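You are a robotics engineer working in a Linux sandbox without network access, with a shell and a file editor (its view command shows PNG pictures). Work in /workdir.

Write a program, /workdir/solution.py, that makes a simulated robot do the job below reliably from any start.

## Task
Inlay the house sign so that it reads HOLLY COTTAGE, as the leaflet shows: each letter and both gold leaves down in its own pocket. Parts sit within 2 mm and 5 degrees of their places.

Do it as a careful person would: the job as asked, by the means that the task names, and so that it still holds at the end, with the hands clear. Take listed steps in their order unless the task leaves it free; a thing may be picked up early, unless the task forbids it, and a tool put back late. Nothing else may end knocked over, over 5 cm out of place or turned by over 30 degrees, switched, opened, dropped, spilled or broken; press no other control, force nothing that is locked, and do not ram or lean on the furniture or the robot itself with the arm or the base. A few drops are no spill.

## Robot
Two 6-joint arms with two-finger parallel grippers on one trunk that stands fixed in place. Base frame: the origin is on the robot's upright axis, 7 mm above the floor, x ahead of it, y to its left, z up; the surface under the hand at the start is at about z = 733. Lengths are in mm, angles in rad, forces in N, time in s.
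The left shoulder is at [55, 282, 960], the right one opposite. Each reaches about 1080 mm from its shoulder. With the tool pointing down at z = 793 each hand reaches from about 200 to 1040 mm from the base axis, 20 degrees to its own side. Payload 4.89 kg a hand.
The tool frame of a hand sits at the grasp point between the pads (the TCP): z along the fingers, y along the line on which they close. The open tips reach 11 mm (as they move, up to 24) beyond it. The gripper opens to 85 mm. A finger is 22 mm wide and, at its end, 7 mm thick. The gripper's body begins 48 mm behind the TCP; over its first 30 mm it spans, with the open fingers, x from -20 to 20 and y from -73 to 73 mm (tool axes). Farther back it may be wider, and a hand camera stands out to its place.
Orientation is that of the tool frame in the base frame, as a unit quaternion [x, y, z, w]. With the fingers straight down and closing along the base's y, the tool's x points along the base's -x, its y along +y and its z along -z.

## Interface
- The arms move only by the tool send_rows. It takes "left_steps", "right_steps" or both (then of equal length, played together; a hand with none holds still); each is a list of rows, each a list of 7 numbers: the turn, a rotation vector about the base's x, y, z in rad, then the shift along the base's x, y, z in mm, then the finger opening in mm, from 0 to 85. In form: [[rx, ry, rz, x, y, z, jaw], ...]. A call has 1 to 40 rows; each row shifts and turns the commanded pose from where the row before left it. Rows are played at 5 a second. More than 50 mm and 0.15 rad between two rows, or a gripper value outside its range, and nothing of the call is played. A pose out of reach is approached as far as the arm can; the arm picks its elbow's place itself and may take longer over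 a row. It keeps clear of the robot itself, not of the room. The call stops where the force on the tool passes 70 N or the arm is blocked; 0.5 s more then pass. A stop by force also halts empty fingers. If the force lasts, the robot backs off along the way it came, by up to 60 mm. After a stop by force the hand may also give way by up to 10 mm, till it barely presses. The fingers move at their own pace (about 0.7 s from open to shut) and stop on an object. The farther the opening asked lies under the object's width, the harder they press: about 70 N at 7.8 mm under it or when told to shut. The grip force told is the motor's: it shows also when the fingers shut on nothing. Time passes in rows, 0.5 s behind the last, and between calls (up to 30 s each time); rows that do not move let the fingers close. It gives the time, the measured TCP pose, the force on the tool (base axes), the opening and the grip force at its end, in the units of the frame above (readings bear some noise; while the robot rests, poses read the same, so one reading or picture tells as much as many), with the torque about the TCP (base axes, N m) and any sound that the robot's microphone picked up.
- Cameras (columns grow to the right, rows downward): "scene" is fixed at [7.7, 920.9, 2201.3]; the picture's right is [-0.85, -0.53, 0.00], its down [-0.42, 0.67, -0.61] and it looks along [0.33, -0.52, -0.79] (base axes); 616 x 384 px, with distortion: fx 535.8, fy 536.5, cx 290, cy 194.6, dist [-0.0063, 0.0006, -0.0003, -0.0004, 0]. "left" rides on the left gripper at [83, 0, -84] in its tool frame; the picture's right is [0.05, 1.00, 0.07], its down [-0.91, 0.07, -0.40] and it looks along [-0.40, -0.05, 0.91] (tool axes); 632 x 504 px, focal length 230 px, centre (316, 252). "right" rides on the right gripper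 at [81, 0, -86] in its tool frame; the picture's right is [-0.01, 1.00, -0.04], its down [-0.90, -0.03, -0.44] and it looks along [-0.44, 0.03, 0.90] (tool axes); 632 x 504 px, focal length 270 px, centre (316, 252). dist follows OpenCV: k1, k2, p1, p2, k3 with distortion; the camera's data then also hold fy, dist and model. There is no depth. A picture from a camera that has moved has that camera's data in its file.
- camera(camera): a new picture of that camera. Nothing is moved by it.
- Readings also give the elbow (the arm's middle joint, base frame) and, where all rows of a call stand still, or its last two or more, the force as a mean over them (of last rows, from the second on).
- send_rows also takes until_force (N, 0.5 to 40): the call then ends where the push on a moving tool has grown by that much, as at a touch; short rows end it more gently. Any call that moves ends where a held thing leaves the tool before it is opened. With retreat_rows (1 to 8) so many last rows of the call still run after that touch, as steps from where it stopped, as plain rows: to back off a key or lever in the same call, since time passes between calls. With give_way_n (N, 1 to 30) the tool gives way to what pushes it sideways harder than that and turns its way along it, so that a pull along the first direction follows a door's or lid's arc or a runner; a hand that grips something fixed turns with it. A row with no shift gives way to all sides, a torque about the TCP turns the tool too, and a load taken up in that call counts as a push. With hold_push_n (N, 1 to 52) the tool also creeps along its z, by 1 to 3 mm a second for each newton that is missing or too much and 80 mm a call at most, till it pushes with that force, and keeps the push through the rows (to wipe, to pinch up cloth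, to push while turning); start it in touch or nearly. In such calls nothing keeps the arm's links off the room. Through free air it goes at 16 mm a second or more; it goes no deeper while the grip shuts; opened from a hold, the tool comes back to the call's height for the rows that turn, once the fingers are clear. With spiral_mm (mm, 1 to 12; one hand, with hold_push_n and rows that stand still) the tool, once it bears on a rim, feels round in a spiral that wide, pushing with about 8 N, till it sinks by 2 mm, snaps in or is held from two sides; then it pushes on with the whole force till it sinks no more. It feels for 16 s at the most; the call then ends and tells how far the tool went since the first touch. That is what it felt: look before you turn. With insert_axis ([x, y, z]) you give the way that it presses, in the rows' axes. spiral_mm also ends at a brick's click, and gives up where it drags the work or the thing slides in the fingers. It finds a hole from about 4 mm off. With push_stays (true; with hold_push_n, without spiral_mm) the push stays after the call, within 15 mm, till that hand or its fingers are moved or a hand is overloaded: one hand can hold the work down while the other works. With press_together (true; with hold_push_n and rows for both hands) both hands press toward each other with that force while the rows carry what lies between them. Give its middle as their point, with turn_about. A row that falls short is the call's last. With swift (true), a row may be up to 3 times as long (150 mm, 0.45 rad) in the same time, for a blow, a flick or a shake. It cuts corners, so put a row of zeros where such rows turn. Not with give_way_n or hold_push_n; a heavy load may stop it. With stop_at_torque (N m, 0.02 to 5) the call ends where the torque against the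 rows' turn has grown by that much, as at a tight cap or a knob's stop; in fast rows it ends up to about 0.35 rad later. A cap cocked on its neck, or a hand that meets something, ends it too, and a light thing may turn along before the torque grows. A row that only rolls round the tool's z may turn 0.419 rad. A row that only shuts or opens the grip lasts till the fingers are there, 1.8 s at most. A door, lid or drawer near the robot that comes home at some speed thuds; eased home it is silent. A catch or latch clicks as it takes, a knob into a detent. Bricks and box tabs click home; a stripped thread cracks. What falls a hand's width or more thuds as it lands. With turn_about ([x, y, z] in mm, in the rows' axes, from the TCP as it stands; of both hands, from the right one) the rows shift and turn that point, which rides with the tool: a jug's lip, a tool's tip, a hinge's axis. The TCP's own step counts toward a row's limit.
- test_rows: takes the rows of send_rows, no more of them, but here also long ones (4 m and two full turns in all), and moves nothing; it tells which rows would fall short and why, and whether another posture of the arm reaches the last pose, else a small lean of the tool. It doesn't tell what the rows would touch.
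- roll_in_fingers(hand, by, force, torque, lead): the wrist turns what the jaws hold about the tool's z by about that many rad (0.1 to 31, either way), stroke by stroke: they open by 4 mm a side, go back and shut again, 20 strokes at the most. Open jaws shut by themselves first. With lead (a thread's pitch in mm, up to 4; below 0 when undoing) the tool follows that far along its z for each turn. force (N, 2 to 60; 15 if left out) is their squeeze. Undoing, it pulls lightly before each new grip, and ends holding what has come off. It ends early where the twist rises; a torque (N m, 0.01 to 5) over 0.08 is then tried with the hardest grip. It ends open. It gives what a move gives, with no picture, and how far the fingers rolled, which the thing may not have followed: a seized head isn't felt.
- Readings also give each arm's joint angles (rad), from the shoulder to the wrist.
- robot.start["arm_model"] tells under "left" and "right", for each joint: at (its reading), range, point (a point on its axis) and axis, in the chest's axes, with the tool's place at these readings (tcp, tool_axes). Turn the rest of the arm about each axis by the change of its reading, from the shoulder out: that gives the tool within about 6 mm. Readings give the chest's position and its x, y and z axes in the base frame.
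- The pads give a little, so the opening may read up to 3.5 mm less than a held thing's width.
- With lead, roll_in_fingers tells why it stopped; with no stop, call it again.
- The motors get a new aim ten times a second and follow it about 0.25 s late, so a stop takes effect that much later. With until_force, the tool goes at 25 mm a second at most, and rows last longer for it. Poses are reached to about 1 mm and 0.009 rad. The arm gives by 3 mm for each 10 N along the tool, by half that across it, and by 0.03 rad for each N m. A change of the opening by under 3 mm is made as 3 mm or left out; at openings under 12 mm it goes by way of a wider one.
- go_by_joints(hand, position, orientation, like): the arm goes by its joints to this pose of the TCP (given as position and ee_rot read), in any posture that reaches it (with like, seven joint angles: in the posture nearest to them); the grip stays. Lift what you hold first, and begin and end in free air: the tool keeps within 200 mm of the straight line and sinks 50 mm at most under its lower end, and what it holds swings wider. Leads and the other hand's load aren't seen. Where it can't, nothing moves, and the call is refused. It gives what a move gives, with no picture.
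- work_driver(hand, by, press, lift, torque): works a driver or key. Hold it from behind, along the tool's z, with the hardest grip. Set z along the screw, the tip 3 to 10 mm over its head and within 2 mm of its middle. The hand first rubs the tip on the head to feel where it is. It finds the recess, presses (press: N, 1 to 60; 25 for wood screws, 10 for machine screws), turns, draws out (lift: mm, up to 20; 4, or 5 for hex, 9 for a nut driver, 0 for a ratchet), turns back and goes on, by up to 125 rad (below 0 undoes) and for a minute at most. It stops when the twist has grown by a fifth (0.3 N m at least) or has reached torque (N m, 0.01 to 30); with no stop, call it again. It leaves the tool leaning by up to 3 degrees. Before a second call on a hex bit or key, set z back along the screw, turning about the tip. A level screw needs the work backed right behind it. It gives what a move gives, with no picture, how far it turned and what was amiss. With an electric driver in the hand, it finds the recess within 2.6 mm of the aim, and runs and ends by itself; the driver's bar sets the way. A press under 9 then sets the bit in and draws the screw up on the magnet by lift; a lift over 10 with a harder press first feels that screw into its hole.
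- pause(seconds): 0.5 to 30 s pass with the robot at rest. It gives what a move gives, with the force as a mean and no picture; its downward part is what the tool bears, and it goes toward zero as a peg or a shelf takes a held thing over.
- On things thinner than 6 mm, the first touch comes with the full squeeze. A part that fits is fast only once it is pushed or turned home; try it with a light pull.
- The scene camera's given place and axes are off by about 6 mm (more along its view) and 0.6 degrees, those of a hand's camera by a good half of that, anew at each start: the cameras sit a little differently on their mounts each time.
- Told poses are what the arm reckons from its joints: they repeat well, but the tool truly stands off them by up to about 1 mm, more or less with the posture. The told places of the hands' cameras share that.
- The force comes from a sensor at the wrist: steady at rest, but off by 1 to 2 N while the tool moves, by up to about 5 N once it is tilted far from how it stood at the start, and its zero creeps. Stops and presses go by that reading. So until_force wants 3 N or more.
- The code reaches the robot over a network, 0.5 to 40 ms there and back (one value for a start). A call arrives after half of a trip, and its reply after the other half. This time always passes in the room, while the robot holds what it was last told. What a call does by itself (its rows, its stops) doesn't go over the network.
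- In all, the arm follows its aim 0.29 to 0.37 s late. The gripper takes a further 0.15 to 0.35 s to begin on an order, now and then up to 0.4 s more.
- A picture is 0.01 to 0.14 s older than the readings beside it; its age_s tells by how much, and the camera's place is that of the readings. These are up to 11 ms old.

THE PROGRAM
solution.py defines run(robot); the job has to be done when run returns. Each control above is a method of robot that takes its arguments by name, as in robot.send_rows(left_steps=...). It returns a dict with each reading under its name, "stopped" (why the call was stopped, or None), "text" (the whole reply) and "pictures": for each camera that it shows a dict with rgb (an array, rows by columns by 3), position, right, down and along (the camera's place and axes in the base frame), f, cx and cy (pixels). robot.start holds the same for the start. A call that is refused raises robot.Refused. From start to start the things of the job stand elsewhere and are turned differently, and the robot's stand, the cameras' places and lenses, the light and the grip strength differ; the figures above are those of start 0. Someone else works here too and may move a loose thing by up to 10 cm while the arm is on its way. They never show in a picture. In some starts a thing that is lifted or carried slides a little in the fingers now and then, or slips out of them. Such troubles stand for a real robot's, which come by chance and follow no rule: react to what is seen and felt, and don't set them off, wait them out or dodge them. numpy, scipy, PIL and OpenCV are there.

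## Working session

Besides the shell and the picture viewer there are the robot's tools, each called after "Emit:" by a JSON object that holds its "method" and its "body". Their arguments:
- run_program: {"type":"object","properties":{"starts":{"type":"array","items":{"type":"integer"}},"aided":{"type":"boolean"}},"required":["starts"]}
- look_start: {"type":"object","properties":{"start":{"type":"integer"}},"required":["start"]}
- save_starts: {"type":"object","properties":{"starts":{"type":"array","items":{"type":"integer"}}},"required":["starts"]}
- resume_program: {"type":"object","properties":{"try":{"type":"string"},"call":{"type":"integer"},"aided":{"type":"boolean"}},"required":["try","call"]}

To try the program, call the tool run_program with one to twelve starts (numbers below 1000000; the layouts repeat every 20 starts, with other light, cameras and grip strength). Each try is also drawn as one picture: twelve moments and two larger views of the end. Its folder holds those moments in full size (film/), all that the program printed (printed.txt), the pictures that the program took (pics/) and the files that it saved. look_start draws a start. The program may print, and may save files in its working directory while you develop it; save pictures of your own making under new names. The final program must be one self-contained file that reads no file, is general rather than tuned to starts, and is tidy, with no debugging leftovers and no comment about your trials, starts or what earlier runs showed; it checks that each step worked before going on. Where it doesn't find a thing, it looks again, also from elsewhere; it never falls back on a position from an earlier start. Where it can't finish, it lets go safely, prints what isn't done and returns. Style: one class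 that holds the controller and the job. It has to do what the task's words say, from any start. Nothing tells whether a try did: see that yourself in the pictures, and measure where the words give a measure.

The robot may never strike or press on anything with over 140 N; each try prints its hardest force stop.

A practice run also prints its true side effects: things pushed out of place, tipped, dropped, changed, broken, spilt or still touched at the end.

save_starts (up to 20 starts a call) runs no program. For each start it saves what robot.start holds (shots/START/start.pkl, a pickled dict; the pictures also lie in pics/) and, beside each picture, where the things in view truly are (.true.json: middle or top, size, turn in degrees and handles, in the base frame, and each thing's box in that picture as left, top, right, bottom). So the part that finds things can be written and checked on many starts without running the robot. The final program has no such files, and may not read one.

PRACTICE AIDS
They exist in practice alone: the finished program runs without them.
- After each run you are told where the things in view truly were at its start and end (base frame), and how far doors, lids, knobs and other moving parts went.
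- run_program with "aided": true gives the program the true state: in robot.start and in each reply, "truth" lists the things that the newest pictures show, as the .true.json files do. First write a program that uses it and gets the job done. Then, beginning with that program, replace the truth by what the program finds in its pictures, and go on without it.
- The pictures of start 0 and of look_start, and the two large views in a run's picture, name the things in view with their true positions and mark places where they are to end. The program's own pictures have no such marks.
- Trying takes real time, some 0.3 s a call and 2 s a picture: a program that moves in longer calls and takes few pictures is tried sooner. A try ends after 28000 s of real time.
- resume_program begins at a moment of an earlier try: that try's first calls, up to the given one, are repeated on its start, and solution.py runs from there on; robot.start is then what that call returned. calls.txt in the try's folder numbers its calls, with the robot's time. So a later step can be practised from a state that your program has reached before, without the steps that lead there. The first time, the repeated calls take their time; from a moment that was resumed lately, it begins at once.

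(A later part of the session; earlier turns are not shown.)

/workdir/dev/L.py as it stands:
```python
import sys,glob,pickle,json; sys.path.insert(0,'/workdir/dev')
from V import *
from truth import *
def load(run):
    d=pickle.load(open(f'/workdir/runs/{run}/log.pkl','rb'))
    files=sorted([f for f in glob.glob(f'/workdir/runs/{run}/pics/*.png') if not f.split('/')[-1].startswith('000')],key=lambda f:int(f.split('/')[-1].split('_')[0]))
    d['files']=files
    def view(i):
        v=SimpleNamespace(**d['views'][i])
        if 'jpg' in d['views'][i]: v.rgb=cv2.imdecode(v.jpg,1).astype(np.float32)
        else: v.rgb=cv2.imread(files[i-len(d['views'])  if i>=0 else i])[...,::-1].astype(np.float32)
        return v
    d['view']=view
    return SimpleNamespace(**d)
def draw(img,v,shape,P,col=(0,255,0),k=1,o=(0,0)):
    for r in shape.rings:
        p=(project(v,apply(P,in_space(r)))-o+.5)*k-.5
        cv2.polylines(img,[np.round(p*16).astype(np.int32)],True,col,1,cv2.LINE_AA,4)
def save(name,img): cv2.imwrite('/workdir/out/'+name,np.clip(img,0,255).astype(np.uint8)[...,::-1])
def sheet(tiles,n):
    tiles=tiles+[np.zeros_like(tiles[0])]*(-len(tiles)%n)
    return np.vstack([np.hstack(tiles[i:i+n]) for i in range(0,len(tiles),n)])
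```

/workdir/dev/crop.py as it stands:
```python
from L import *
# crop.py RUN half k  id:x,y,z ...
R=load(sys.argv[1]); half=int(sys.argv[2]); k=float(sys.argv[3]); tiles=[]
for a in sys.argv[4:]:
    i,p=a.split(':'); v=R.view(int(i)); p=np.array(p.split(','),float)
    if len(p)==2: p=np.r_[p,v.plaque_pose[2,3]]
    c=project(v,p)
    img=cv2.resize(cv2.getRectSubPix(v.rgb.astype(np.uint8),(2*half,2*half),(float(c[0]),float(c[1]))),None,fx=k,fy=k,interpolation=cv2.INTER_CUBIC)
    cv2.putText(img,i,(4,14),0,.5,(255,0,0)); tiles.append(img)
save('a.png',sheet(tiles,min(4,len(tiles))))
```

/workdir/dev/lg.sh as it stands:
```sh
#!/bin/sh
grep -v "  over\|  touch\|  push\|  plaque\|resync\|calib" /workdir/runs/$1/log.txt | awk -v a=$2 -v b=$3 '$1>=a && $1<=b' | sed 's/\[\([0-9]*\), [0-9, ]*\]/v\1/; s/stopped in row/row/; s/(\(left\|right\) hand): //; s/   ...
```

Emit:
{"method": "run_program", "body": {"starts": [122,141,144,147,148,151]}}

```text
start 122: the program ran to its end; ended at 1246 s after 669 calls; force stops 0; side effects: none; picture: runs/020_start122/film.png
truly, at the start (base frame, mm): house sign plaque middle [634.0, 45.0, 744.0], turned -18.0 degrees; letter h inlay middle [562.0, 387.0, 741.0], turned -83.0 degrees; letter o inlay middle [707.0, 265.0, 746.0], turned -92.0 degrees; letter l inlay middle [737.0, 366.0, 746.0], turned -120.0 degrees; letter l inlay middle [753.0, -407.0, 746.0], turned -68.0 degrees; letter y inlay middle [623.0, 277.0, 746.0], turned -71.0 degrees; letter c inlay middle [820.0, -304.0, 746.0], turned -86.0 degrees; letter o inlay middle [685.0, -394.0, 746.0], turned 100.0 degrees; letter t inlay middle [764.0, -317.0, 746.0], turned 124.0 degrees; letter t inlay middle [512.0, -216.0, 741.0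], turned -138.0 degrees; letter a inlay middle [771.0, 209.0, 746.0], turned -23.0 degrees; letter g inlay middle [544.0, -325.0, 741.0], turned -100.0 degrees; letter e inlay middle [676.0, 322.0, 746.0], turned -130.0 degrees; holly leaf inlay middle [763.0, 287.0, 746.0], turned -161.0 degrees; holly leaf inlay middle [794.0, -426.0, 746.0], turned -65.0 degrees; first letter board middle [716.0, 300.0, 738.0], turned -104.0 degrees
truly, at the end (base frame, mm): house sign plaque middle [635.0, 45.0, 744.0], turned -18.0 degrees; letter h inlay middle [568.0, 98.0, 759.0], turned -18.0 degrees; letter o inlay middle [610.0, 84.0, 759.0], turned 162.0 degrees; letter l inlay middle [649.0, 72.0, 759.0], turned -18.0 degrees; letter l inlay middle [683.0, 60.0, 759.0], turned -18.0 degrees; letter y inlay middle [717.0, 49.0, 759.0], turned -18.0 degrees; letter c inlay middle [501.0, 40.0, 759.0], turned -19.0 degrees; letter o inlay middle [543.0, 26.0, 759.0], turned -18.0 degrees; letter t inlay middle [584.0, 13.0, 759.0], turned -18.0 degrees; letter t inlay middle [624.0, 1.0, 759.0], turned -18.0 degrees; letter a inlay middle [661.0, -11.0, 759.0], turned -18.0 degrees; letter g inlay middle [703.0, -25.0, 759.0], turned -18.0 degrees; letter e inlay middle [743.0, -38.0, 759.0], turned -18.0 degrees; holly leaf inlay middle [518.0, 114.0, 759.0], turned 122.0 degrees; holly leaf inlay middle [770.0, 32.0, 759.0], turned 22.0 degrees; blue t-shirt middle [578.0, -779.0, 773.0], its own corners (two of the hem, then the upper outer ends) [[586.0, -661.0, 734.0], [597.0, -790.0, 734.0], [472.0, -681.0, 735.0], [647.0, -705.0, 734.0]], the middle of its top edge [557.0, -913.0, 738.0], 13% lying open
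All parts are in their pockets.
147:LOST 165:STEEP 311:LOST 412:LOST 515:LOST 547:RETRY 551:RETRY 555:RETRY 560:RETRY 568:UNSEATED 574:PHANTOM 688:RETRY 692:RETRY 696:RETRY 700:RETRY 708:UNSEATED 736:RETRY 739:RETRY 743:RETRY 747:RETRY 755:UNSEATED 769:SHORT 769:PICK 787:SHORT 787:PICK 993:LOST 1051:BLOCKED 1051:LOST 1076:BLOCKED 1076:LOST 1089:PHANTOM 1152:PHANTOM 1210:SLID
sim 1245.9 real 1268 cpu 195 pics 149

start 141: the program ran to its end; ended at 1018 s after 556 calls; force stops 0; side effects: none; picture: runs/020_start141/film.png
truly, at the start (base frame, mm): house sign plaque middle [701.0, -45.0, 743.0], turned -1.0 degrees; letter h inlay middle [737.0, 300.0, 745.0], turned -59.0 degrees; letter o inlay middle [831.0, 172.0, 745.0], turned 88.0 degrees; letter l inlay middle [761.0, 259.0, 745.0], turned 77.0 degrees; letter l inlay middle [731.0, -317.0, 745.0], turned -103.0 degrees; letter y inlay middle [470.0, -327.0, 739.0], turned -177.0 degrees; letter c inlay middle [594.0, -303.0, 745.0], turned -55.0 degrees; letter o inlay middle [579.0, 166.0, 739.0], turned 108.0 degrees; letter t inlay middle [751.0, -279.0, 745.0], turned -82.0 degrees; letter t inlay middle [648.0, -378.0, 745.0], turned -11.0 degrees; letter a inlay middle [684.0, 261.0, 745.0], turned -51.0 degrees; letter g inlay middle [766.0, 191.0, 745.0], turned -169.0 degrees; letter e inlay middle [701.0, -270.0, 748.0], turned 0.0 degrees; holly leaf inlay middle [831.0, 279.0, 745.0], turned -179.0 degrees; holly leaf inlay middle [781.0, -336.0, 745.0], turned 124.0 degrees; second letter board middle [695.0, -355.0, 738.0], turned -81.0 degrees
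truly, at the end (base frame, mm): house sign plaque middle [701.0, -45.0, 743.0], turned -1.0 degrees; letter h inlay middle [631.0, -17.0, 755.0], turned 179.0 degrees; letter o inlay middle [669.0, -18.0, 755.0], turned 0.0 degrees; letter l inlay middle [738.0, -20.0, 755.0], turned -2.0 degrees; letter l inlay middle [706.0, -19.0, 755.0], turned -2.0 degrees; letter y inlay middle [771.0, -21.0, 755.0], turned -1.0 degrees; letter c inlay middle [587.0, -83.0, 755.0], turned -2.0 degrees; letter o inlay middle [627.0, -84.0, 755.0], turned 179.0 degrees; letter t inlay middle [703.0, -85.0, 755.0], turned 178.0 degrees; letter t inlay middle [665.0, -85.0, 755.0], turned -1.0 degrees; letter a inlay middle [737.0, -86.0, 755.0], turned 178.0 degrees; letter g inlay middle [777.0, -87.0, 755.0], turned -1.0 degrees; letter e inlay middle [813.0, -89.0, 755.0], turned -1.0 degrees; holly leaf inlay middle [819.0, -21.0, 755.0], turned 39.0 degrees; blue t-shirt middle [472.0, -799.0, 773.0], its own corners (two of the hem, then the upper outer ends) [[495.0, -683.0, 734.0], [489.0, -812.0, 734.0], [380.0, -687.0, 734.0], [550.0, -734.0, 733.0]], the middle of its top edge [433.0, -929.0, 738.0], 13% lying open
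All parts are in their pockets.
113:LOST 216:LOST 312:LOST 372:LOST 384:PHANTOM 405:STEEP 538:LOST 640:LOST 703:LOST 766:LOST 865:LOST 957:LOST
sim 1018.1 real 1031 cpu 121 pics 116

start 144: the program ran to its end; ended at 1821 s after 846 calls; force stops 0; side effects: none; picture: runs/020_start144/film.png
truly, at the start (base frame, mm): house sign plaque middle [693.0, 13.0, 741.0], turned -103.0 degrees; letter h inlay middle [518.0, 296.0, 737.0], turned 140.0 degrees; letter o inlay middle [789.0, 256.0, 744.0], turned 133.0 degrees; letter l inlay middle [715.0, 364.0, 744.0], turned -12.0 degrees; letter l inlay middle [645.0, -258.0, 744.0], turned 70.0 degrees; letter y inlay middle [555.0, -138.0, 737.0], turned 173.0 degrees; letter c inlay middle [664.0, 268.0, 744.0], turned 149.0 degrees; letter o inlay middle [543.0, 420.0, 737.0], turned -9.0 degrees; letter t inlay middle [490.0, 204.0, 737.0], turned -59.0 degrees; letter t inlay middle [563.0, -363.0, 744.0], turned 97.0 degrees; letter a inlay middle [704.0, -286.0, 744.0], turned -34.0 degrees; letter g inlay middle [421.0, -290.0, 737.0], turned -118.0 degrees; letter e inlay middle [673.0, -360.0, 744.0], turned 82.0 degrees; holly leaf inlay middle [788.0, 397.0, 744.0], turned 138.0 degrees; holly leaf inlay middle [735.0, -376.0, 744.0], turned 13.0 degrees; first letter board middle [708.0, 344.0, 737.0], turned -100.0 degrees
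truly, at the end (base frame, mm): house sign plaque middle [695.0, 14.0, 741.0], turned -103.0 degrees; letter h inlay middle [736.0, 75.0, 753.0], turned 78.0 degrees; letter o inlay middle [673.0, 92.0, 753.0], turned -103.0 degrees; letter l inlay middle [719.0, 3.0, 753.0], turned -103.0 degrees; letter l inlay middle [712.0, -28.0, 753.0], turned -103.0 degrees; letter y inlay middle [704.0, -58.0, 753.0], turned -103.0 degrees; letter c inlay middle [682.0, 129.0, 753.0], turned -102.0 degrees; letter o inlay middle [727.0, 38.0, 753.0], turned 77.0 degrees; letter t inlay middle [664.0, 56.0, 753.0], turned -103.0 degrees; letter t inlay middle [655.0, 20.0, 753.0], turned -103.0 degrees; letter a inlay middle [648.0, -13.0, 753.0], turned -103.0 degrees; letter g inlay middle [639.0, -50.0, 753.0], turned -103.0 degrees; letter e inlay middle [631.0, -85.0, 753.0], turned -103.0 degrees; holly leaf inlay middle [694.0, -105.0, 753.0], turned -63.0 degrees; holly leaf inlay middle [747.0, 120.0, 753.0], turned 37.0 degrees; blue t-shirt middle [434.0, -739.0, 771.0], its own corners (two of the hem, then the upper outer ends) [[453.0, -622.0, 732.0], [452.0, -751.0, 732.0], [338.0, -630.0, 733.0], [510.0, -672.0, 731.0]], the middle of its top edge [399.0, -870.0, 736.0], 13% lying open
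All parts are in their pockets.
118:LOST 140:SHORT 140:PICK 164:SHORT 164:PICK 182:SHORT 182:PICK 200:SHORT 200:PICK 218:SHORT 218:PICK 236:SHORT 236:PICK 254:PHANTOM 332:SHORT 332:PICK 390:SHORT 392:PICK 455:BLOCKED 455:PICK 555:SHORT 555:PICK 604:SHORT 604:PICK 777:PHANTOM 808:LOST 952:LOST 1029:LOST 1104:LOST 1163:LOST 1425:LOST 1526:LOST 1642:LOST
sim 1820.6 real 1832 cpu 421 pics 203

start 147: the program ran to its end; ended at 2603 s after 1000 calls; force stops 0; side effects: none; picture: runs/020_start147/film.png
truly, at the start (base frame, mm): house sign plaque middle [711.0, -19.0, 759.0], turned -98.0 degrees; letter h inlay middle [754.0, -275.0, 761.0], turned 177.0 degrees; letter o inlay middle [703.0, -244.0, 761.0], turned 110.0 degrees; letter l inlay middle [756.0, 339.0, 761.0], turned -126.0 degrees; letter l inlay middle [682.0, -406.0, 761.0], turned 54.0 degrees; letter y inlay middle [484.0, -340.0, 755.0], turned 166.0 degrees; letter c inlay middle [582.0, -340.0, 761.0], turned 4.0 degrees; letter o inlay middle [570.0, 324.0, 755.0], turned -177.0 degrees; letter t inlay middle [559.0, 223.0, 755.0], turned 34.0 degrees; letter t inlay middle [518.0, -218.0, 755.0], turned 12.0 degrees; letter a inlay middle [848.0, 176.0, 761.0], turned -84.0 degrees; letter g inlay middle [681.0, 345.0, 761.0], turned -77.0 degrees; letter e inlay middle [733.0, 184.0, 761.0], turned 81.0 degrees; holly leaf inlay middle [855.0, 306.0, 761.0], turned -102.0 degrees; holly leaf inlay middle [714.0, -329.0, 761.0], turned -169.0 degrees; second letter board middle [683.0, -321.0, 754.0], turned -99.0 degrees
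truly, at the end (base frame, mm): house sign plaque middle [782.0, -58.0, 759.0], turned -97.0 degrees; letter h inlay middle [815.0, 7.0, 771.0], turned -97.0 degrees; letter o inlay middle [618.0, -308.0, 771.0], turned -158.0 degrees; letter l inlay middle [802.0, -97.0, 771.0], turned -97.0 degrees; letter l inlay middle [806.0, -65.0, 771.0], turned -97.0 degrees; letter y inlay middle [822.0, 118.0, 755.0], turned 2.0 degrees; letter c inlay middle [581.0, -340.0, 761.0], turned 4.0 degrees; letter o inlay middle [810.0, -30.0, 771.0], turned 83.0 degrees; letter t inlay middle [559.0, 223.0, 755.0], turned 34.0 degrees; letter t inlay middle [518.0, -218.0, 755.0], turned 12.0 degrees; letter a inlay middle [857.0, 168.0, 761.0], turned -81.0 degrees; letter g inlay middle [678.0, 323.0, 761.0], turned -72.0 degrees; letter e inlay middle [742.0, 167.0, 761.0], turned 86.0 degrees; holly leaf inlay middle [855.0, 299.0, 761.0], turned -97.0 degrees; holly leaf inlay middle [714.0, -329.0, 761.0], turned -169.0 degrees; house sign leaflet middle [982.0, -57.0, 873.0], turned -99.0 degrees
ROP_TEST else 1600) or sum(l.split()[1].isupper() for l in LOG) > (60 if DROP_TEST else 30): raise KeyError("watchdog")
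                                                                                                                                    ^^^^^^^^^^^^^^^^^^^^^^^^^^
KeyError: 'watchdog'

170:BLOCKED 170:LOST 364:LOST 392:MEASURE 400:MEASURE 402:PHANTOM 422:MEASURE 814:LOST 841:PICK 866:SHORT 866:PICK 884:SHORT 884:PICK 893:PHANTOM 914:SHORT 914:PICK 942:PICK 955:PHANTOM 975:PHANTOM 1054:SHORT 1056:PICK 1112:SHORT 1113:PICK 1176:PICK 1236:SHORT 1236:PICK 1291:SHORT 1293:PICK 1344:SHORT 1346:PICK 1405:PICK 1459:PICK 1519:SHORT 1520:PICK 1574:SHORT 1574:PICK 1630:PICK 1688:SHORT 1688:PICK 1743:SHORT 1743:PICK 1793:SHORT 1794:PICK 1853:PICK 1908:SHORT 1908:PICK 1961:SHORT 1961:PICK 2015:SHORT 2015:PICK 2077:PICK 2143:PICK 2201:SHORT 2207:PICK 2263:BLOCKED 2263:PICK 2603:CRASH
sim 2603.2 real 2460 cpu 720 pics 307

start 148: the program ran to its end; ended at 1462 s after 704 calls; force stops 0; side effects: none; picture: runs/020_start148/film.png
truly, at the start (base frame, mm): house sign plaque middle [752.0, -108.0, 752.0], turned -177.0 degrees; letter h inlay middle [578.0, 215.0, 748.0], turned 142.0 degrees; letter o inlay middle [904.0, -260.0, 754.0], turned -29.0 degrees; letter l inlay middle [718.0, 377.0, 754.0], turned 63.0 degrees; letter l inlay middle [815.0, -435.0, 754.0], turned -100.0 degrees; letter y inlay middle [676.0, -391.0, 748.0], turned 116.0 degrees; letter c inlay middle [673.0, 286.0, 754.0], turned -142.0 degrees; letter o inlay middle [517.0, 322.0, 748.0], turned 127.0 degrees; letter t inlay middle [817.0, 304.0, 754.0], turned 74.0 degrees; letter t inlay middle [730.0, 236.0, 754.0], turned 111.0 degrees; letter a inlay middle [786.0, -368.0, 754.0], turned -75.0 degrees; letter g inlay middle [691.0, -299.0, 748.0], turned 111.0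 degrees; letter e inlay middle [826.0, -294.0, 754.0], turned 102.0 degrees; holly leaf inlay middle [785.0, 408.0, 754.0], turned 168.0 degrees; holly leaf inlay middle [984.0, -377.0, 748.0], turned 106.0 degrees; second letter board middle [842.0, -342.0, 747.0], turned -90.0 degrees
truly, at the end (base frame, mm): house sign plaque middle [696.0, -90.0, 752.0], turned -177.0 degrees; letter h inlay middle [770.0, -112.0, 765.0], turned 4.0 degrees; letter o inlay middle [769.0, -43.0, 765.0], turned -176.0 degrees; letter l inlay middle [660.0, -118.0, 765.0], turned -177.0 degrees; letter l inlay middle [693.0, -116.0, 765.0], turned -176.0 degrees; letter y inlay middle [626.0, -120.0, 765.0], turned -177.0 degrees; letter c inlay middle [809.0, -41.0, 765.0], turned -177.0 degrees; letter o inlay middle [731.0, -114.0, 765.0], turned -177.0 degrees; letter t inlay middle [691.0, -47.0, 765.0], turned -177.0 degrees; letter t inlay middle [729.0, -45.0, 765.0], turned -177.0 degrees; letter a inlay middle [655.0, -50.0, 765.0], turned -177.0 degrees; letter g inlay middle [614.0, -52.0, 765.0], turned -177.0 degrees; letter e inlay middle [577.0, -54.0, 765.0], turned -177.0 degrees; holly leaf inlay middle [819.0, -109.0, 765.0], turned -36.0 degrees; holly leaf inlay middle [576.0, -123.0, 765.0], turned -136.0 degrees; yellow cloth middle [452.0, 605.0, 761.0], its own corners [[538.0, 671.0, 742.0], [444.0, 618.0, 742.0], [344.0, 513.0, 742.0], [448.0, 704.0, 742.0]], 28% lying open
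All parts are in their pockets.
152:LOST 228:LOST 254:SLID 300:LOST 305:MIRRORED 458:BLOCKED 458:LOST 547:LOST 674:LOST 771:LOST 978:LOST 1009:BLOCKED 1009:LOST 1066:LOST 1252:LOST 1338:LOST 1413:LOST
sim 1462.2 real 1439 cpu 268 pics 158

start 151: the program ran to its end; ended at 1061 s after 519 calls; force stops 0; side effects: none; picture: runs/020_start151/film.png
truly, at the start (base frame, mm): house sign plaque middle [534.0, -49.0, 749.0], turned 169.0 degrees; letter h inlay middle [719.0, -275.0, 752.0], turned 151.0 degrees; letter o inlay middle [632.0, 188.0, 752.0], turned -175.0 degrees; letter l inlay middle [639.0, 273.0, 752.0], turned -166.0 degrees; letter l inlay middle [647.0, -243.0, 752.0], turned 73.0 degrees; letter y inlay middle [474.0, -365.0, 746.0], turned -62.0 degrees; letter c inlay middle [699.0, 232.0, 752.0], turned -144.0 degrees; letter o inlay middle [397.0, 285.0, 746.0], turned 33.0 degrees; letter t inlay middle [420.0, 166.0, 746.0], turned 163.0 degrees; letter t inlay middle [580.0, -419.0, 752.0], turned 120.0 degrees; letter a inlay middle [602.0, -323.0, 752.0], turned 144.0 degrees; letter g inlay middle [552.0, 237.0, 752.0], turned 136.0 degrees; letter e inlay middle [631.0, -394.0, 752.0], turned -108.0 degrees; holly leaf inlay middle [646.0, 331.0, 752.0], turned -142.0 degrees; holly leaf inlay middle [693.0, -329.0, 752.0], turned 10.0 degrees; first letter board middle [628.0, 251.0, 744.0], turned -81.0 degrees
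truly, at the end (base frame, mm): house sign plaque middle [534.0, -49.0, 749.0], turned 169.0 degrees; letter h inlay middle [605.0, -91.0, 763.0], turned 170.0 degrees; letter o inlay middle [563.0, -83.0, 763.0], turned 170.0 degrees; letter l inlay middle [490.0, -70.0, 763.0], turned 169.0 degrees; letter l inlay middle [524.0, -76.0, 763.0], turned 170.0 degrees; letter y inlay middle [455.0, -63.0, 763.0], turned 169.0 degrees; letter c inlay middle [661.0, -28.0, 763.0], turned 170.0 degrees; letter o inlay middle [620.0, -21.0, 763.0], turned -11.0 degrees; letter t inlay middle [579.0, -13.0, 763.0], turned 169.0 degrees; letter t inlay middle [540.0, -5.0, 763.0], turned 170.0 degrees; letter a inlay middle [503.0, 2.0, 763.0], turned 169.0 degrees; letter g inlay middle [461.0, 10.0, 763.0], turned 169.0 degrees; letter e inlay middle [422.0, 17.0, 763.0], turned 170.0 degrees; holly leaf inlay middle [404.0, -54.0, 763.0], turned -151.0 degrees; holly leaf inlay middle [654.0, -101.0, 763.0], turned -51.0 degrees; yellow cloth middle [373.0, 634.0, 758.0], its own corners [[467.0, 689.0, 739.0], [368.0, 648.0, 739.0], [253.0, 558.0, 739.0], [382.0, 734.0, 739.0]], 28% lying open
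All parts are in their pockets.
160:LOST 252:BLOCKED 254:LOST 325:LOST 424:LOST 536:LOST 712:LOST 959:BLOCKED 959:LOST 1014:LOST
sim 1061.2 real 1055 cpu 207 pics 123
```

```bash
cd /workdir; sh dev/lg.sh 020_start147 160 460 170 | cut -c1-170; echo ...; sh dev/lg.sh 020_start147 460 1120 150 | grep -v "scan [0-9]* $"
```

```text
 160 scan 23 O(704,-244,21|0.96,0.95) leaf(715,-328,22|0.98,0.74)
 160 plan right O [ 704. -244.] insert -0.88 tilt 2 rest 0 room 8 g 0.00
 164 measure 24 [ 0.08 -0.2 0.17 0.67 1.25 -0.49] tilt 0.72 h 6.80 0.97 [0.96]
 169 grip 38.45 38.10 64.90 [-0.2, 0.2, 0.4]
 170 BLOCKED right [182.58 64.67 -1.94 0. 0. 2.13] row 6 the held thing left the tool; the commanded pose is now the measured one [ 724.6 -200.6 827.9]
 170 LOST O [ 724.6 -200.6 827.9] 28.40 row 6 the held thing left the tool;
 174 scan 25 leaf(715,-328,21|0.98,0.79)
 183 scan 26 leaf(791,-173,29|0.90,0.45)
 207 hunt 0 O 130 v27 [ 870.7 -117.4 6.6] tilt 62 0.47 elsewhere 0.44
 238 detour [17. 23. 23. 23. 23.]
 255 hunt 1 O 45 v32 [874.6 -93.6 8.2] tilt 61 0.32 elsewhere 0.30
 255 plan left O [571. 324.] insert 0.69 tilt 2 rest 0 room 8 g 0.00
 280 scan 37 O(571,324,14|0.98,0.92) T(560,223,14|0.98,0.82) G(681,345,21|0.94,0.81)
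 280 plan left O [571. 324.] insert -0.70 tilt 2 rest 0 room 8 g 0.00
 283 measure 38 [-0.03 0.17 -0.22 -1.29 -1.54 -1.09] tilt 0.47 h -0.31 0.98 [0.97]
 289 grip 38.45 38.10 65.70 [0.3, -0.5, 0.3]
 293 held 39 [-0.18 0.08 0. -0. 0. -0.2 ] 0.72 38.10
 305 seat [-0.3 -0.24 -0. -0. 0.01 -0.59] 0.92 0.95 1
 305 == L
 305 plan right L [ 684. -406.] insert 0.56 tilt 3 rest 0 room 8 g 0.00
 314 scan 41 L(683,-406,21|0.98,0.87) leaf(714,-330,22|0.98,0.79) C(582,-340,20|0.91,0.92)
 314 plan right L [ 683. -406.] insert -0.84 tilt 3 rest 0 room 8 g 0.00
 317 measure 42 [ 0.13 0.28 -1.54 0.57 -2.76 0.13] tilt 0.15 h 5.85 0.97 [0.97]
 322 grip 37.15 36.70 62.10 [0.3, -0.2, -0.1]
 328 held 43 [ 0.89 0.44 0. -0. 0. 0.37] 0.67 36.70
 338 seat [-0.23 0.12 0. 0. -0. -0.17] 0.96 0.94 1
 338 == L
 338 plan left L [756. 340.] insert 2.55 tilt 3 rest 0 room 8 g 0.00
 348 scan 45 L(756,339,21|0.99,0.89) G(681,345,19|0.97,0.88) leaf(855,307,21|0.98,0.79)
 348 plan left L [756. 339.] insert 1.15 tilt 1 rest 0 room 8 g 0.00
 351 measure 46 [ 0.01 0.28 -0.88 -0.44 0.61 0.05] tilt 1.10 h 5.89 0.94 [0.94]
 356 grip 37.15 36.70 64.80 [-0.2, -0.8, 0.1]
 364 testdrop L [804.24 -31.36 837.02] 33.28
 364 LOST L [804.21 -31.36 836.84] 62.40 
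 370 scan 47 L(819,-5,43|0.93,0.84) A(849,177,19|0.90,0.79)
 370 plan right L [819. -5.] insert 0.55 tilt 1 rest 0 room 8 g 0.00
 386 scan 48 L(819,-5,46|0.97,0.80)
 386 plan right L [819. -5.] insert -0.85 tilt 0 rest 0 room 8 g 0.00
 392 measure 49 [-6.36 0.84 7.61 -0.77 4.36 -0.23] tilt 4.63 h 39.68 0.81 [0.57]
 392 MEASURE FAILED
 392 plan right L [819. -5.] insert 0.15 tilt 0 rest 0 room 8 g 0.00
 394 scan 50 L(818,-4,47|0.94,0.83)
 394 plan right L [818. -4.] insert -0.85 tilt 2 rest 0 room 8 g 0.00
 400 measure 51 [ -7.66 0.3 12. 12.08 -16.2 4.09] tilt 18.24 h 45.76 0.67 [0.46]
 400 MEASURE FAILED
 400 plan right L [818. -4.] insert 0.15 tilt 2 rest 0 room 8 g 0.00
 402 scan 52 
 402 PHANTOM
 409 scan 53 L(819,-4,41|0.98,0.88) A(848,177,20|0.89,0.80)
 409 plan right L [819. -4.] insert 0.15 tilt 4 rest 0 room 8 g 0.00
 417 scan 54 L(818,-5,46|0.98,0.86)
 417 plan right L [818. -5.] insert -0.85 tilt 1 rest 0 room 8 g 0.00
 422 measure 55 [-5.69 0.72 7.15 -0.49 5.66 -0.53] tilt 4.99 h 38.90 0.86 [0.62]
 422 MEASURE FAILED
 422 plan right L [818. -5.] lay_down 25.07 tilt 1 rest 0 room 14 g 0.00
 443 hunt 2 L 45 v56 [818.8 -4.4 36.9] tilt 0 0.69 elsewhere 0.37
 443 plan right L [819. -4.] lay_down 24.57 tilt 0 rest 0 room 14 g 0.00
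...
 470 grip 37.15 36.70 62.50 [-0.3, 0.1, 0.9]
 477 laid [-0.09 0.96 0. -0.21 0.09 0.03] row 5 the force
 481 plan right L [489. -3.] insert 0.11 tilt 0 rest 0 room 8 g 0.00
 483 scan 62 L(489,-3,14|0.99,0.89)
 483 plan right L [489. -3.] insert -0.89 tilt 1 rest 0 room 8 g 0.00
 486 measure 63 [-0. 0.03 -0.24 0.47 -0.82 0.17] tilt 0.14 h 0.06 0.96 [0.97]
 491 grip 37.15 36.70 62.30 [0.0, 0.0, 1.0]
 496 held 64 [ 0.67 0.45 0. -0. 0. 0.24] 0.74 36.70
 516 seat [-0.14 0.01 0. 0. -0. -0.3 ] 0.97 0.96 1
 516 == Y
 524 scan 66 G(682,345,19|0.97,0.89) E(734,182,18|0.94,0.83) leaf(856,307,20|0.97,0.71)
 535 scan 67 leaf(714,-330,21|0.98,0.80)
 544 scan 68 E(734,184,20|0.98,0.87) G(682,345,20|0.96,0.87) leaf(855,306,21|0.95,0.73) A(846,176,23|0.93,0.71)
 556 scan 69 leaf(715,-329,22|0.98,0.79)
 568 scan 70 leaf(856,307,22|0.97,0.81) A(848,177,21|0.92,0.79)
 587 scan 72 T(560,224,15|0.98,0.85) G(681,345,21|0.94,0.84)
 595 scan 73 C(582,-340,20|0.96,0.91)
 604 scan 74 T(560,221,15|0.97,0.78)
 614 scan 75 T(519,-218,15|0.97,0.86) C(582,-340,21|0.92,0.89)
 626 scan 76 A(848,177,19|0.92,0.80) E(734,183,20|0.98,0.59)
 654 scan 78 leaf(856,305,22|0.96,0.85) A(848,176,22|0.96,0.80)
 679 scan 80 G(682,344,19|0.97,0.90)
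 716 scan 84 G(681,345,18|0.96,0.90) leaf(856,307,20|0.98,0.55)
 726 scan 85 leaf(715,-331,23|0.97,0.78)
 736 scan 86 E(734,184,20|0.94,0.88) A(847,176,22|0.96,0.84) T(561,222,14|0.96,0.82) leaf(855,306,21|0.95,0.82) G(682,345,20|0.95,0.81)
 749 scan 87 C(582,-340,19|0.92,0.90) leaf(715,-328,23|0.96,0.80)
 762 scan 88 leaf(857,307,21|0.98,0.87)
 784 scan 90 G(681,345,21|0.97,0.91) T(560,223,14|0.98,0.82)
 794 scan 91 C(582,-340,20|0.96,0.91) Y(485,-341,15|0.94,0.79)
 794 plan right Y [ 485. -341.] insert 0.07 tilt 1 rest 0 room 8 g 0.00
 800 scan 92 T(518,-219,15|0.96,0.85) Y(484,-340,14|0.99,0.79) C(582,-340,20|0.89,0.84)
 800 plan right Y [ 484. -340.] insert -0.93 tilt 2 rest 0 room 8 g 0.00
 802 measure 93 [ 0.1 -0.05 0.12 -2.14 1.67 0.21] tilt 1.01 h 0.48 0.98 [0.96]
 808 grip 37.15 36.70 62.20 [-0.6, -1.0, 1.5]
 814 testdrop Y [744.42 110.44 836.42] 22.99
 814 LOST Y [744.42 110.42 836.41] 62.40 
 820 scan 94 Y(772,128,17|0.98,0.85) E(733,184,21|0.97,0.84) A(848,177,20|0.92,0.78)
 820 plan right Y [772. 128.] insert 8.03 tilt 1 rest 0 room 8 g 6.00
 828 scan 95 E(733,185,19|0.98,0.85) Y(773,128,16|0.91,0.87) A(848,177,20|0.93,0.81)
 828 plan right Y [773. 128.] insert 7.15 tilt 1 rest 0 room 8 g 6.00
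 831 measure 96 [ 0.23 0.23 -0.99 1.07 0.92 0.26] tilt 0.19 h 0.89 0.92 [0.94]
 841 grip 34.42 24.30 0.30 [-0.8, 0.5, 11.5]
 841 PICK FAILED [-0.42 -0.54 -6.75 0.32 0.02 -0.19] None
 849 plan left Y [773. 128.] lay_down 11.48 tilt 0 rest 0 room 8 g 6.00
 859 scan 98 E(729,184,20|0.95,0.87) Y(773,127,15|0.94,0.82) A(843,175,22|0.95,0.76)
 859 plan left Y [773. 127.] lay_down 10.96 tilt 0 rest 0 room 8 g 6.00
 862 measure 99 [ 0.47 -0.87 -2.58 -1.27 0.61 -0.3 ] tilt 1.08 h -1.10 0.95 [0.95]
 866 SHORT 5.12
 866 PICK FAILED [-0.23 0.77 -5.06 -0.33 0.16 0. ] row 6 the force on the tool changed by as much as was asked; the commanded pose now lies on the row
 872 plan left Y [774. 126.] lay_down 15.45 tilt 0 rest 0 room 8 g 6.00
 876 scan 101 Y(774,127,15|0.96,0.86) A(845,176,19|0.95,0.60)
 876 plan left Y [774. 127.] lay_down 14.96 tilt 5 rest 0 room 8 g 6.00
 880 measure 102 [-0.04 0.05 -1.54 4.63 0.14 -0.05] tilt 0.71 h 0.05 0.95 [0.94]
 884 SHORT 4.13
 884 PICK FAILED [-0.08 0.68 -4.07 -0.23 -0.25 0.06] row 6 the force on the tool changed by as much as was asked; the commanded pose now lies on the r
 890 plan left Y [774. 127.] lay_down 19.46 tilt 0 rest 0 room 8 g 6.00
 893 scan 104 E(730,184,20|0.97,0.88) A(844,175,22|0.94,0.75)
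 893 PHANTOM
 898 scan 105 E(729,185,18|0.97,0.88) Y(774,127,16|0.98,0.82) leaf(852,305,21|0.94,0.79) A(843,175,22|0.93,0.74)
 898 plan left Y [774. 127.] lay_down 19.43 tilt 1 rest 0 room 8 g 6.00
 907 scan 106 Y(774,127,15|0.96,0.81) A(843,175,21|0.96,0.79) E(730,184,20|0.93,0.81)
 907 plan left Y [774. 127.] lay_down 18.96 tilt 0 rest 0 room 8 g 6.00
 910 measure 107 [-0.06 0.11 -1.45 -0.69 -0.1 -0.2 ] tilt 0.93 h -0.50 0.95 [0.95]
 914 SHORT 4.91
 914 PICK FAILED [-0.11 -0.02 -4.91 -0.16 0. -0.05] row 6 the force on the tool changed by as much as was asked; the commanded pose now lies on the ro
 920 plan right Y [774. 127.] insert 22.96 tilt 8 rest 0 room 8 g 8.50
 932 scan 109 E(729,185,20|0.98,0.84) Y(773,126,16|0.98,0.82) A(844,177,20|0.92,0.41)
 932 plan right Y [773. 126.] insert 21.58 tilt 9 rest 0 room 8 g 8.50
 937 measure 110 [-0.21 0.5 -1.28 -0.41 -0.14 -0.27] tilt 0.26 h 0.72 0.96 [0.96]
 942 grip 34.42 24.80 1.70 [-2.1, -2.1, 12.0]
 942 PICK FAILED [-0.65 0.31 -5.22 -0.04 -0.36 -0.43] None
 950 plan right leaf [ 791. -173.] lay_down 25.07 tilt 2 rest 0 room 14 g 0.00
 955 PHANTOM
 960 plan left Y [773. 127.] lay_down 26.46 tilt 0 rest 0 room 8 g 6.00
 975 scan 114 E(726,185,19|0.97,0.85) A(840,175,21|0.94,0.74)
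 975 PHANTOM
 980 scan 115 E(726,185,18|0.96,0.89) leaf(850,304,21|0.93,0.83) A(840,174,22|0.94,0.75)
 989 scan 116 E(726,185,18|0.99,0.80) A(841,175,19|0.91,0.81)
 1013 hunt 3 Y 130 v117 [774.1 127.1 6.5] tilt 0 0.65 elsewhere 0.46
 1013 plan left Y [774. 127.] lay_down 45.56 tilt 0 rest 0 room 14 g 6.00
 1054 SHORT 3.49
 1056 grip 34.42 24.30 0.10 [0.4, -1.2, 8.7]
 1056 PICK FAILED [-0.09 1.17 -7.98 -0.45 -0.04 -0.11] None
 1064 plan left Y [774. 127.] lay_down 50.06 tilt 0 rest 0 room 14 g 6.00
 1083 hunt 4 Y 45 v124 [777.2 127.1 6.7] tilt 0 0.62 elsewhere 0.36
 1083 plan left Y [777. 127.] lay_down 49.38 tilt 0 rest 0 room 14 g 6.00
 1112 SHORT 3.48
 1113 grip 34.42 24.30 0.90 [-2.0, -1.4, 9.5]
 1113 PICK FAILED [ 0.19 -0.39 -7.83 -0.22 -0.04 -0.3 ] None
```

```bash
cd /workdir; sh dev/lg.sh 020_start147 0 110 330; python3 dev/crop.py 020_start147 150 1.5 25:660,-260,765 26:660,-260,765 27:660,-260,765 75:485,-341,765 91:485,-341,765 95:773,128,765 96:773,128,765 49:819,-5,790
```

```text
 0 plaque 0.77 [707.33 -12.52 782.01] 0.85
 92 leaflet (array([890.13, -39.38]), np.float64(187.36821277199488))
 99 scan 15 C(582,-340,21|0.97,0.90) O(705,-243,19|0.95,0.90) L(684,-406,18|0.98,0.86) leaf(714,-329,22|0.97,0.76) H(755,-274,20|0.91,0.84)
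 103 scan 16 
```

View /workdir/out/a.png

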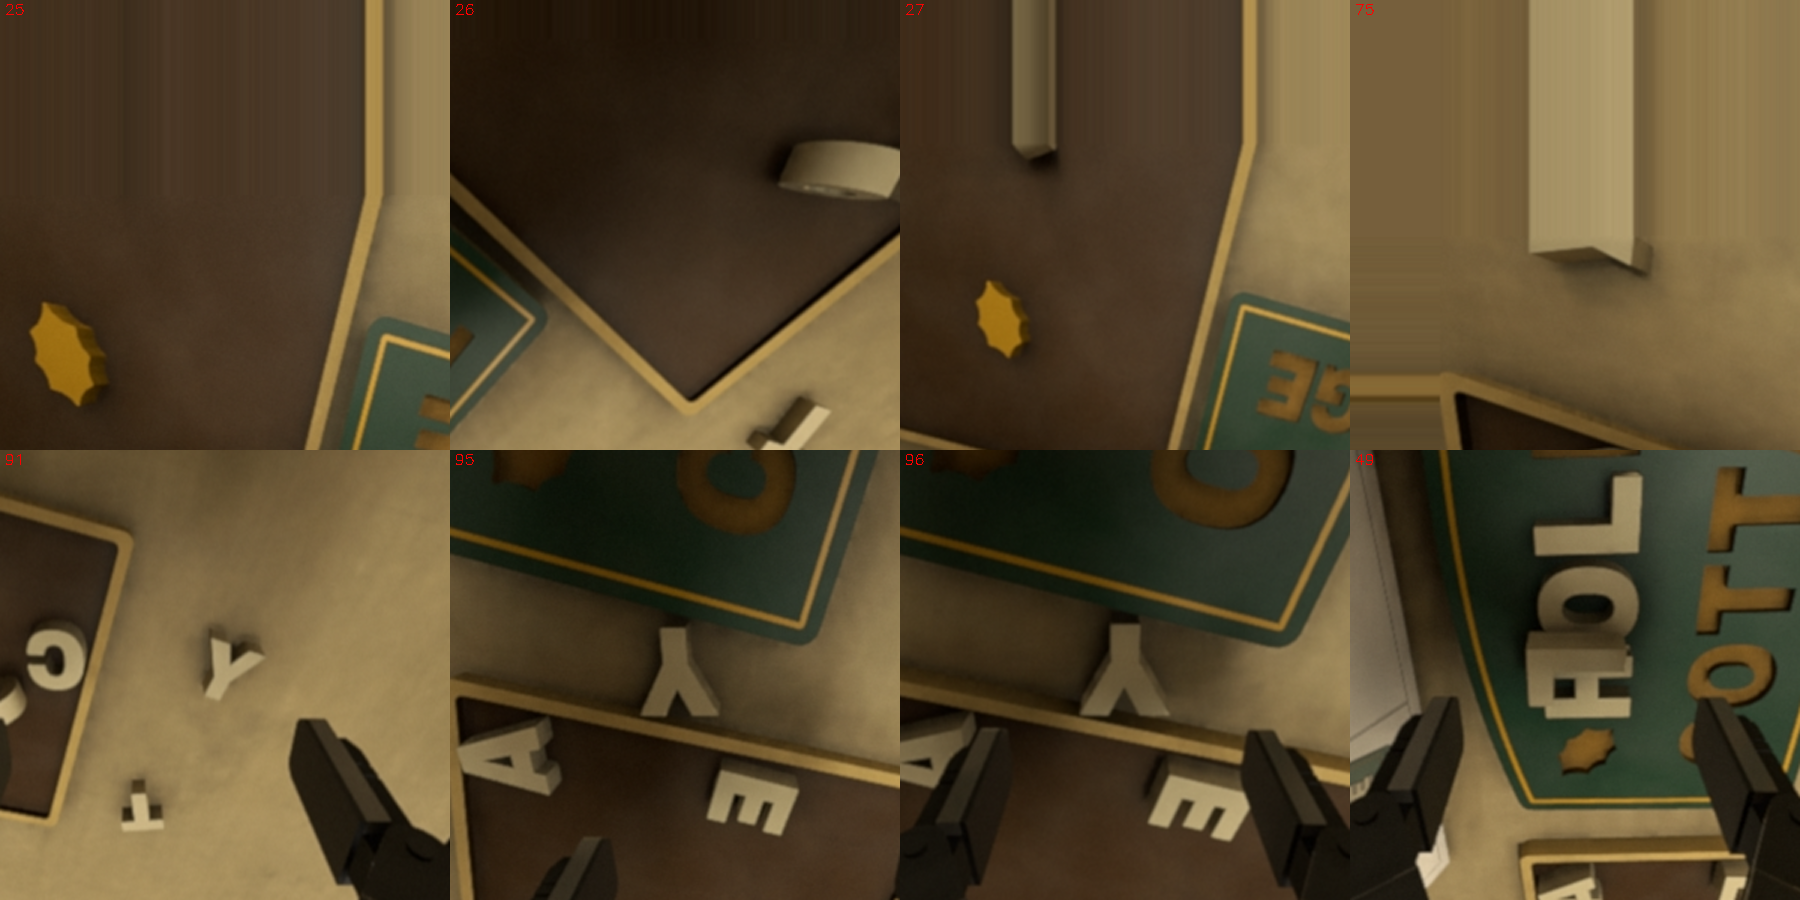

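```bash
cd /workdir; sh dev/lg.sh 020_start144 116 166 120; sh dev/lg.sh 020_start144 600 790 120 | grep -v scan; echo; awk '$1>=514 && $1<=575' runs/020_start122/log.txt | sed 's/  */ /g' | grep -v plaque | cut -c1-130;  sh dev/lg.sh 020_start122 660 860 120 | grep -v "RETRY"
```

```text
 118 testdrop H [ 658.94 -127.25 818.42] 35.50
 118 LOST H [ 658.74 -127.34 818.51] 56.20 
 124 scan 16 Y(555,-138,14|0.98,0.88) L(645,-260,18|0.99,0.86) H(671,-176,14|0.97,0.87) A(703,-286,21|0.98,0.78)
 124 plan left H [ 671. -176.] insert 0.15 tilt 1 rest 0 room 8 g 0.00
 133 scan 17 L(645,-258,20|0.98,0.87) H(671,-176,14|0.97,0.87) Y(555,-138,14|0.98,0.85) A(704,-286,21|0.97,0.81)
 133 plan left H [ 671. -176.] insert -0.85 tilt 1 rest 0 room 8 g 0.00
 136 measure 18 [-0.08 -0.11 0.5 -0.59 -0.03 -0.11] tilt 0.24 h 0.07 0.97 [0.96 0.9 ]
 140 SHORT 4.62
 140 PICK FAILED [ 0.37 -0.14 -4.6 0.05 0.16 -0.04] row 6 the force on the tool changed by as much as was asked; the com
 147 plan right H [ 671. -176.] insert 0.55 tilt 0 rest 0 room 7 g 0.00
 157 scan 20 Y(555,-138,13|0.97,0.86) H(671,-175,14|0.98,0.81) L(646,-258,20|0.97,0.74)
 157 plan right H [ 671. -175.] insert -0.85 tilt 1 rest 0 room 6 g 0.00
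 161 measure 21 [-0.05 0.03 0.03 -0.81 -0.43 0.04] tilt 0.16 h 0.34 0.98 [0.96 0.9 ]
 164 SHORT 4.62
 164 PICK FAILED [-0.09 -1.02 -4.5 0.04 0.11 0.26] row 6 the force on the tool changed by as much as was asked; the comm
 604 SHORT 5.35
 604 PICK FAILED [-0.22 -1.08 -5.23 -0.06 0.11 -0.04] row 6 the force on the tool changed by as much as was asked; the c
 610 plan left H [ 685. -171.] lay_down 50.30 tilt 0 rest 0 room 5 g 0.00
 638 hunt 6 H 45 v78 [ 684.7 -171.5 6.7] tilt 0 0.71 elsewhere 0.37
 638 plan left H [ 685. -172.] lay_down 49.86 tilt 8 rest 0 room 7 g 2.50
 671 grip 37.35 36.90 53.50 [0.0, 1.2, 4.8]
 679 laid [-0.05 0.02 -0.28 0.03 0.07 0.35] row 5 the force 
 683 plan left H [490. -9.] insert 0.09 tilt 0 rest 0 room 8 g 0.00
 684 plan left H [489. -8.] insert -0.91 tilt 1 rest 0 room 8 g 0.00
 690 measure 85 [ 0.21 -0.04 0.2 0.31 0.08 -0.14] tilt 0.33 h -0.37 0.94 [0.96 0.87]
 695 grip 31.26 30.80 55.50 [-0.3, -0.3, 0.7]
 700 held 86 [ 0.27 -0.03 -0. -0. -0. -0.82] 0.63 30.80
 714 seat [ 0.17 -0.26 0. 0. 0. 0.57] 0.98 0.98 1
 714 == O
 714 plan left O [543. 420.] insert 0.11 tilt 1 rest 0 room 8 g 0.00
 717 plan left O [543. 420.] insert -0.89 tilt 2 rest 0 room 8 g 0.00
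 721 measure 89 [ 0.03 -0.19 0.05 -0.66 0.99 0.62] tilt 0.42 h 0.07 0.97 [0.97]
 726 grip 38.66 38.40 57.10 [-0.1, -0.3, 0.8]
 730 held 90 [ 0.31 -0.04 -0. -0. -0.02 -0.43] 0.81 38.40
 739 seat [-0.14 0.07 0. -0. -0. -0.17] 0.97 0.97 1
 739 == L
 739 plan left L [715. 365.] insert 0.09 tilt 1 rest 0 room 8 g 0.00
 743 plan left L [715. 364.] insert -0.91 tilt 1 rest 0 room 8 g 0.00
 747 measure 93 [-0.03 -0.35 0.01 0.73 -1.48 0.09] tilt 0.71 h 6.13 0.98 [0.98]
 752 grip 37.35 37.20 54.40 [0.3, -0.1, 0.8]
 756 held 94 [ 0.13 0.05 -0. -0. 0. 0.27] 0.77 37.20
 768 seat [-0.17 0.4 -0. 0. -0. 0.13] 0.97 0.98 1
 768 == L
 768 plan right L [ 675. -437.] insert 0.54 tilt 1 rest 0 room 8 g 0.00
 777 PHANTOM
 782 plan right L [ 635. -252.] insert 0.14 tilt 1 rest 0 room 8 g 0.00
 788 plan right L [ 635. -254.] insert -0.86 tilt 1 rest 0 room 8 g 0.00

 515 testdrop T [578.12 78.32 823.32] 30.65
 515 LOST T [577.98 78.27 823.33] 68.40 
 521 scan 61 T(572,47,39|0.84,0.79)
 521 plan right T [ 764. -318.] insert 1.15 tilt 0 rest 0 room 8 g 1.00
 530 scan 62 T(764,-317,22|0.98,0.84)
 530 plan right T [ 764. -317.] insert 0.15 tilt 1 rest 0 room 8 g 1.00
 534 measure 63 [-0. 0.1 -0.08 0.04 -0.67 0.05] tilt 0.09 h 5.73 0.98 [0.98]
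 539 grip 42.82 42.50 24.60 [-0.1, -0.4, 0.8]
 545 held 64 [ 0.15 -0.01 -0. -0. 0. 0.27] 0.74 42.50
 547 touch [ 0.62 -0.05 23.22] 0 0 0
 547 RETRY
 549 held 65 [ 0. -0.16 -0. -0.01 0. -0.07] 0.72 42.50
 551 touch [ 0.19 -0.13 22.71] 0 0 0
 551 RETRY
 553 held 66 [ 0.01 -0.35 0. -0.01 0. -0.06] 0.79 42.50
 555 touch [-0.24 0.15 21.21] 0 0 0
 555 RETRY
 557 held 67 [-0.01 -0.06 0. -0. 0.01 -0. ] 0.79 42.50
 560 touch [-0.56 -0.36 21.28] 0 0 0
 560 RETRY
 568 seat [ 1.7 -1.85 0. 0. 0. -0.48] 0.46 0.59 1
 568 UNSEATED T
 568 plan right T [585. 13.] insert 3.08 tilt 0 rest 0 room 8 g 3.00
 574 scan 69 
 574 PHANTOM
 664 laid [-0.95 0.41 0.8 0.17 0.32 -0.24] row 5 the force
 668 plan right T [468. -85.] insert 3.14 tilt 0 rest 0 room 8 g 3.00
 673 scan 78 T(468,-85,17|0.97,0.84)
 673 plan right T [468. -85.] insert 2.14 tilt 2 rest 0 room 8 g 3.00
 676 measure 79 [-0. 0.2 -1.56 2.48 -0.08 -0.03] tilt 0.12 h -0.21 0.90 [0.93]
 682 grip 11.60 11.50 30.10 [-0.3, 0.1, 0.7]
 685 held 80 [ 0.29 0.46 -0. -0.01 -0. 0.03] 0.54 11.50
 689 held 81 [ 0.12 -0. -0. -0.01 -0. 1.6 ] 0.56 11.50
 693 held 82 [ 0.01 0.03 -0. -0.01 -0. 0.55] 0.58 11.50
 698 held 83 [ 0.02 -0.02 -0. -0.01 -0. -0.13] 0.55 11.50
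 708 seat [-0.01 -0.08 0. 0. 0. 0.68] 0.44 0.74 1
 708 UNSEATED T
 708 plan left T [585. 13.] insert 9.54 tilt 0 rest 0 room 8 g 3.00
 720 scan 85 T(576,50,41|0.94,0.69) leaf(519,112,30|0.92,0.55)
 720 plan left T [576. 50.] insert 8.63 tilt 1 rest 0 room 2 g 3.00
 726 measure 86 [ 0.27 -0.04 -0.67 -0.39 -0.45 -0.01] tilt 0.55 h 24.24 0.91 [0.92]
 731 grip 11.60 11.50 29.50 [0.2, 0.2, 0.9]
 733 held 87 [-0.16 0.17 -0. 0.01 0. -0.48] 0.73 11.50
 737 held 88 [ 0.1 -0. -0. 0.02 0. 0.14] 0.78 11.50
 741 held 89 [-0.11 -0.01 -0. 0.02 0. -0.04] 0.77 11.50
 745 held 90 [ 0.01 0.02 -0. 0.01 0. -0.21] 0.74 11.50
 755 seat [-0.21 0.82 -0. -0. 0. 0.52] 0.48 0.52 1
 755 UNSEATED T
 755 plan left T [584. 13.] insert 6.01 tilt 0 rest 0 room 8 g 0.00
 759 scan 92 T(584,28,41|0.98,0.84)
 759 plan left T [584. 28.] insert 5.01 tilt 1 rest 0 room 8 g 0.00
 765 measure 93 [ 0.4 0.17 -1.31 0.53 1.06 0.13] tilt 0.23 h 23.73 0.98 [0.97]
 769 SHORT 7.80
 769 PICK FAILED [ 0.08 -0.12 -7.8 -0.13 -0.1 -0.04] row 6 the force on the tool changed by as much as was asked; the co
 775 plan left T [585. 28.] insert 13.99 tilt 0 rest 0 room 8 g 0.00
 778 scan 95 T(584,27,42|0.98,0.85)
 778 plan left T [584. 27.] insert 12.99 tilt 1 rest 0 room 8 g 0.00
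 783 measure 96 [ 0.19 1.04 -1.46 -0.44 -0.41 -0.11] tilt 0.36 h 24.30 0.98 [0.96]
 787 SHORT 6.93
 787 PICK FAILED [-0.35 -0.14 -6.92 0.23 -0.03 -0. ] row 6 the force on the tool changed by as much as was asked; the co
 793 plan left T [584. 28.] insert 17.12 tilt 0 rest 0 room 6 g 3.00
 797 scan 98 T(585,28,41|0.97,0.80)
 797 plan left T [585. 28.] lay_down 15.87 tilt 1 rest 0 room 4 g 3.00
 803 measure 99 [-0.09 -0.65 -1.96 -1.16 -0.3 0.07] tilt 0.08 h 23.32 0.96 [0.96]
 808 grip 35.02 34.70 25.60 [-0.2, -0.1, 0.7]
 815 laid [ 0.28 -1.06 15.75 -0.08 -0.41 0.33] row 3 the force 
 819 plan left T [ 542. -109.] insert 10.08 tilt 0 rest 0 room 8 g 3.00
 821 scan 100 T(556,-79,17|0.96,0.70)
 821 plan left T [556. -79.] insert 9.14 tilt 1 rest 0 room 8 g 3.00
 827 measure 101 [ 0.17 0.08 0.38 0.62 0.88 -0.02] tilt 0.47 h 0.93 0.86 [0.9]
 832 grip 11.60 11.50 29.60 [0.3, -0.1, 0.6]
 838 held 102 [ 0.11 0.14 -0. 0.01 0. 0.25] 0.71 11.50
 851 seat [ 0.53 -0.53 0. 0. -0. 0.06] 0.96 0.97 1
 851 == T
 856 scan 104 E(677,322,22|0.99,0.85)
```

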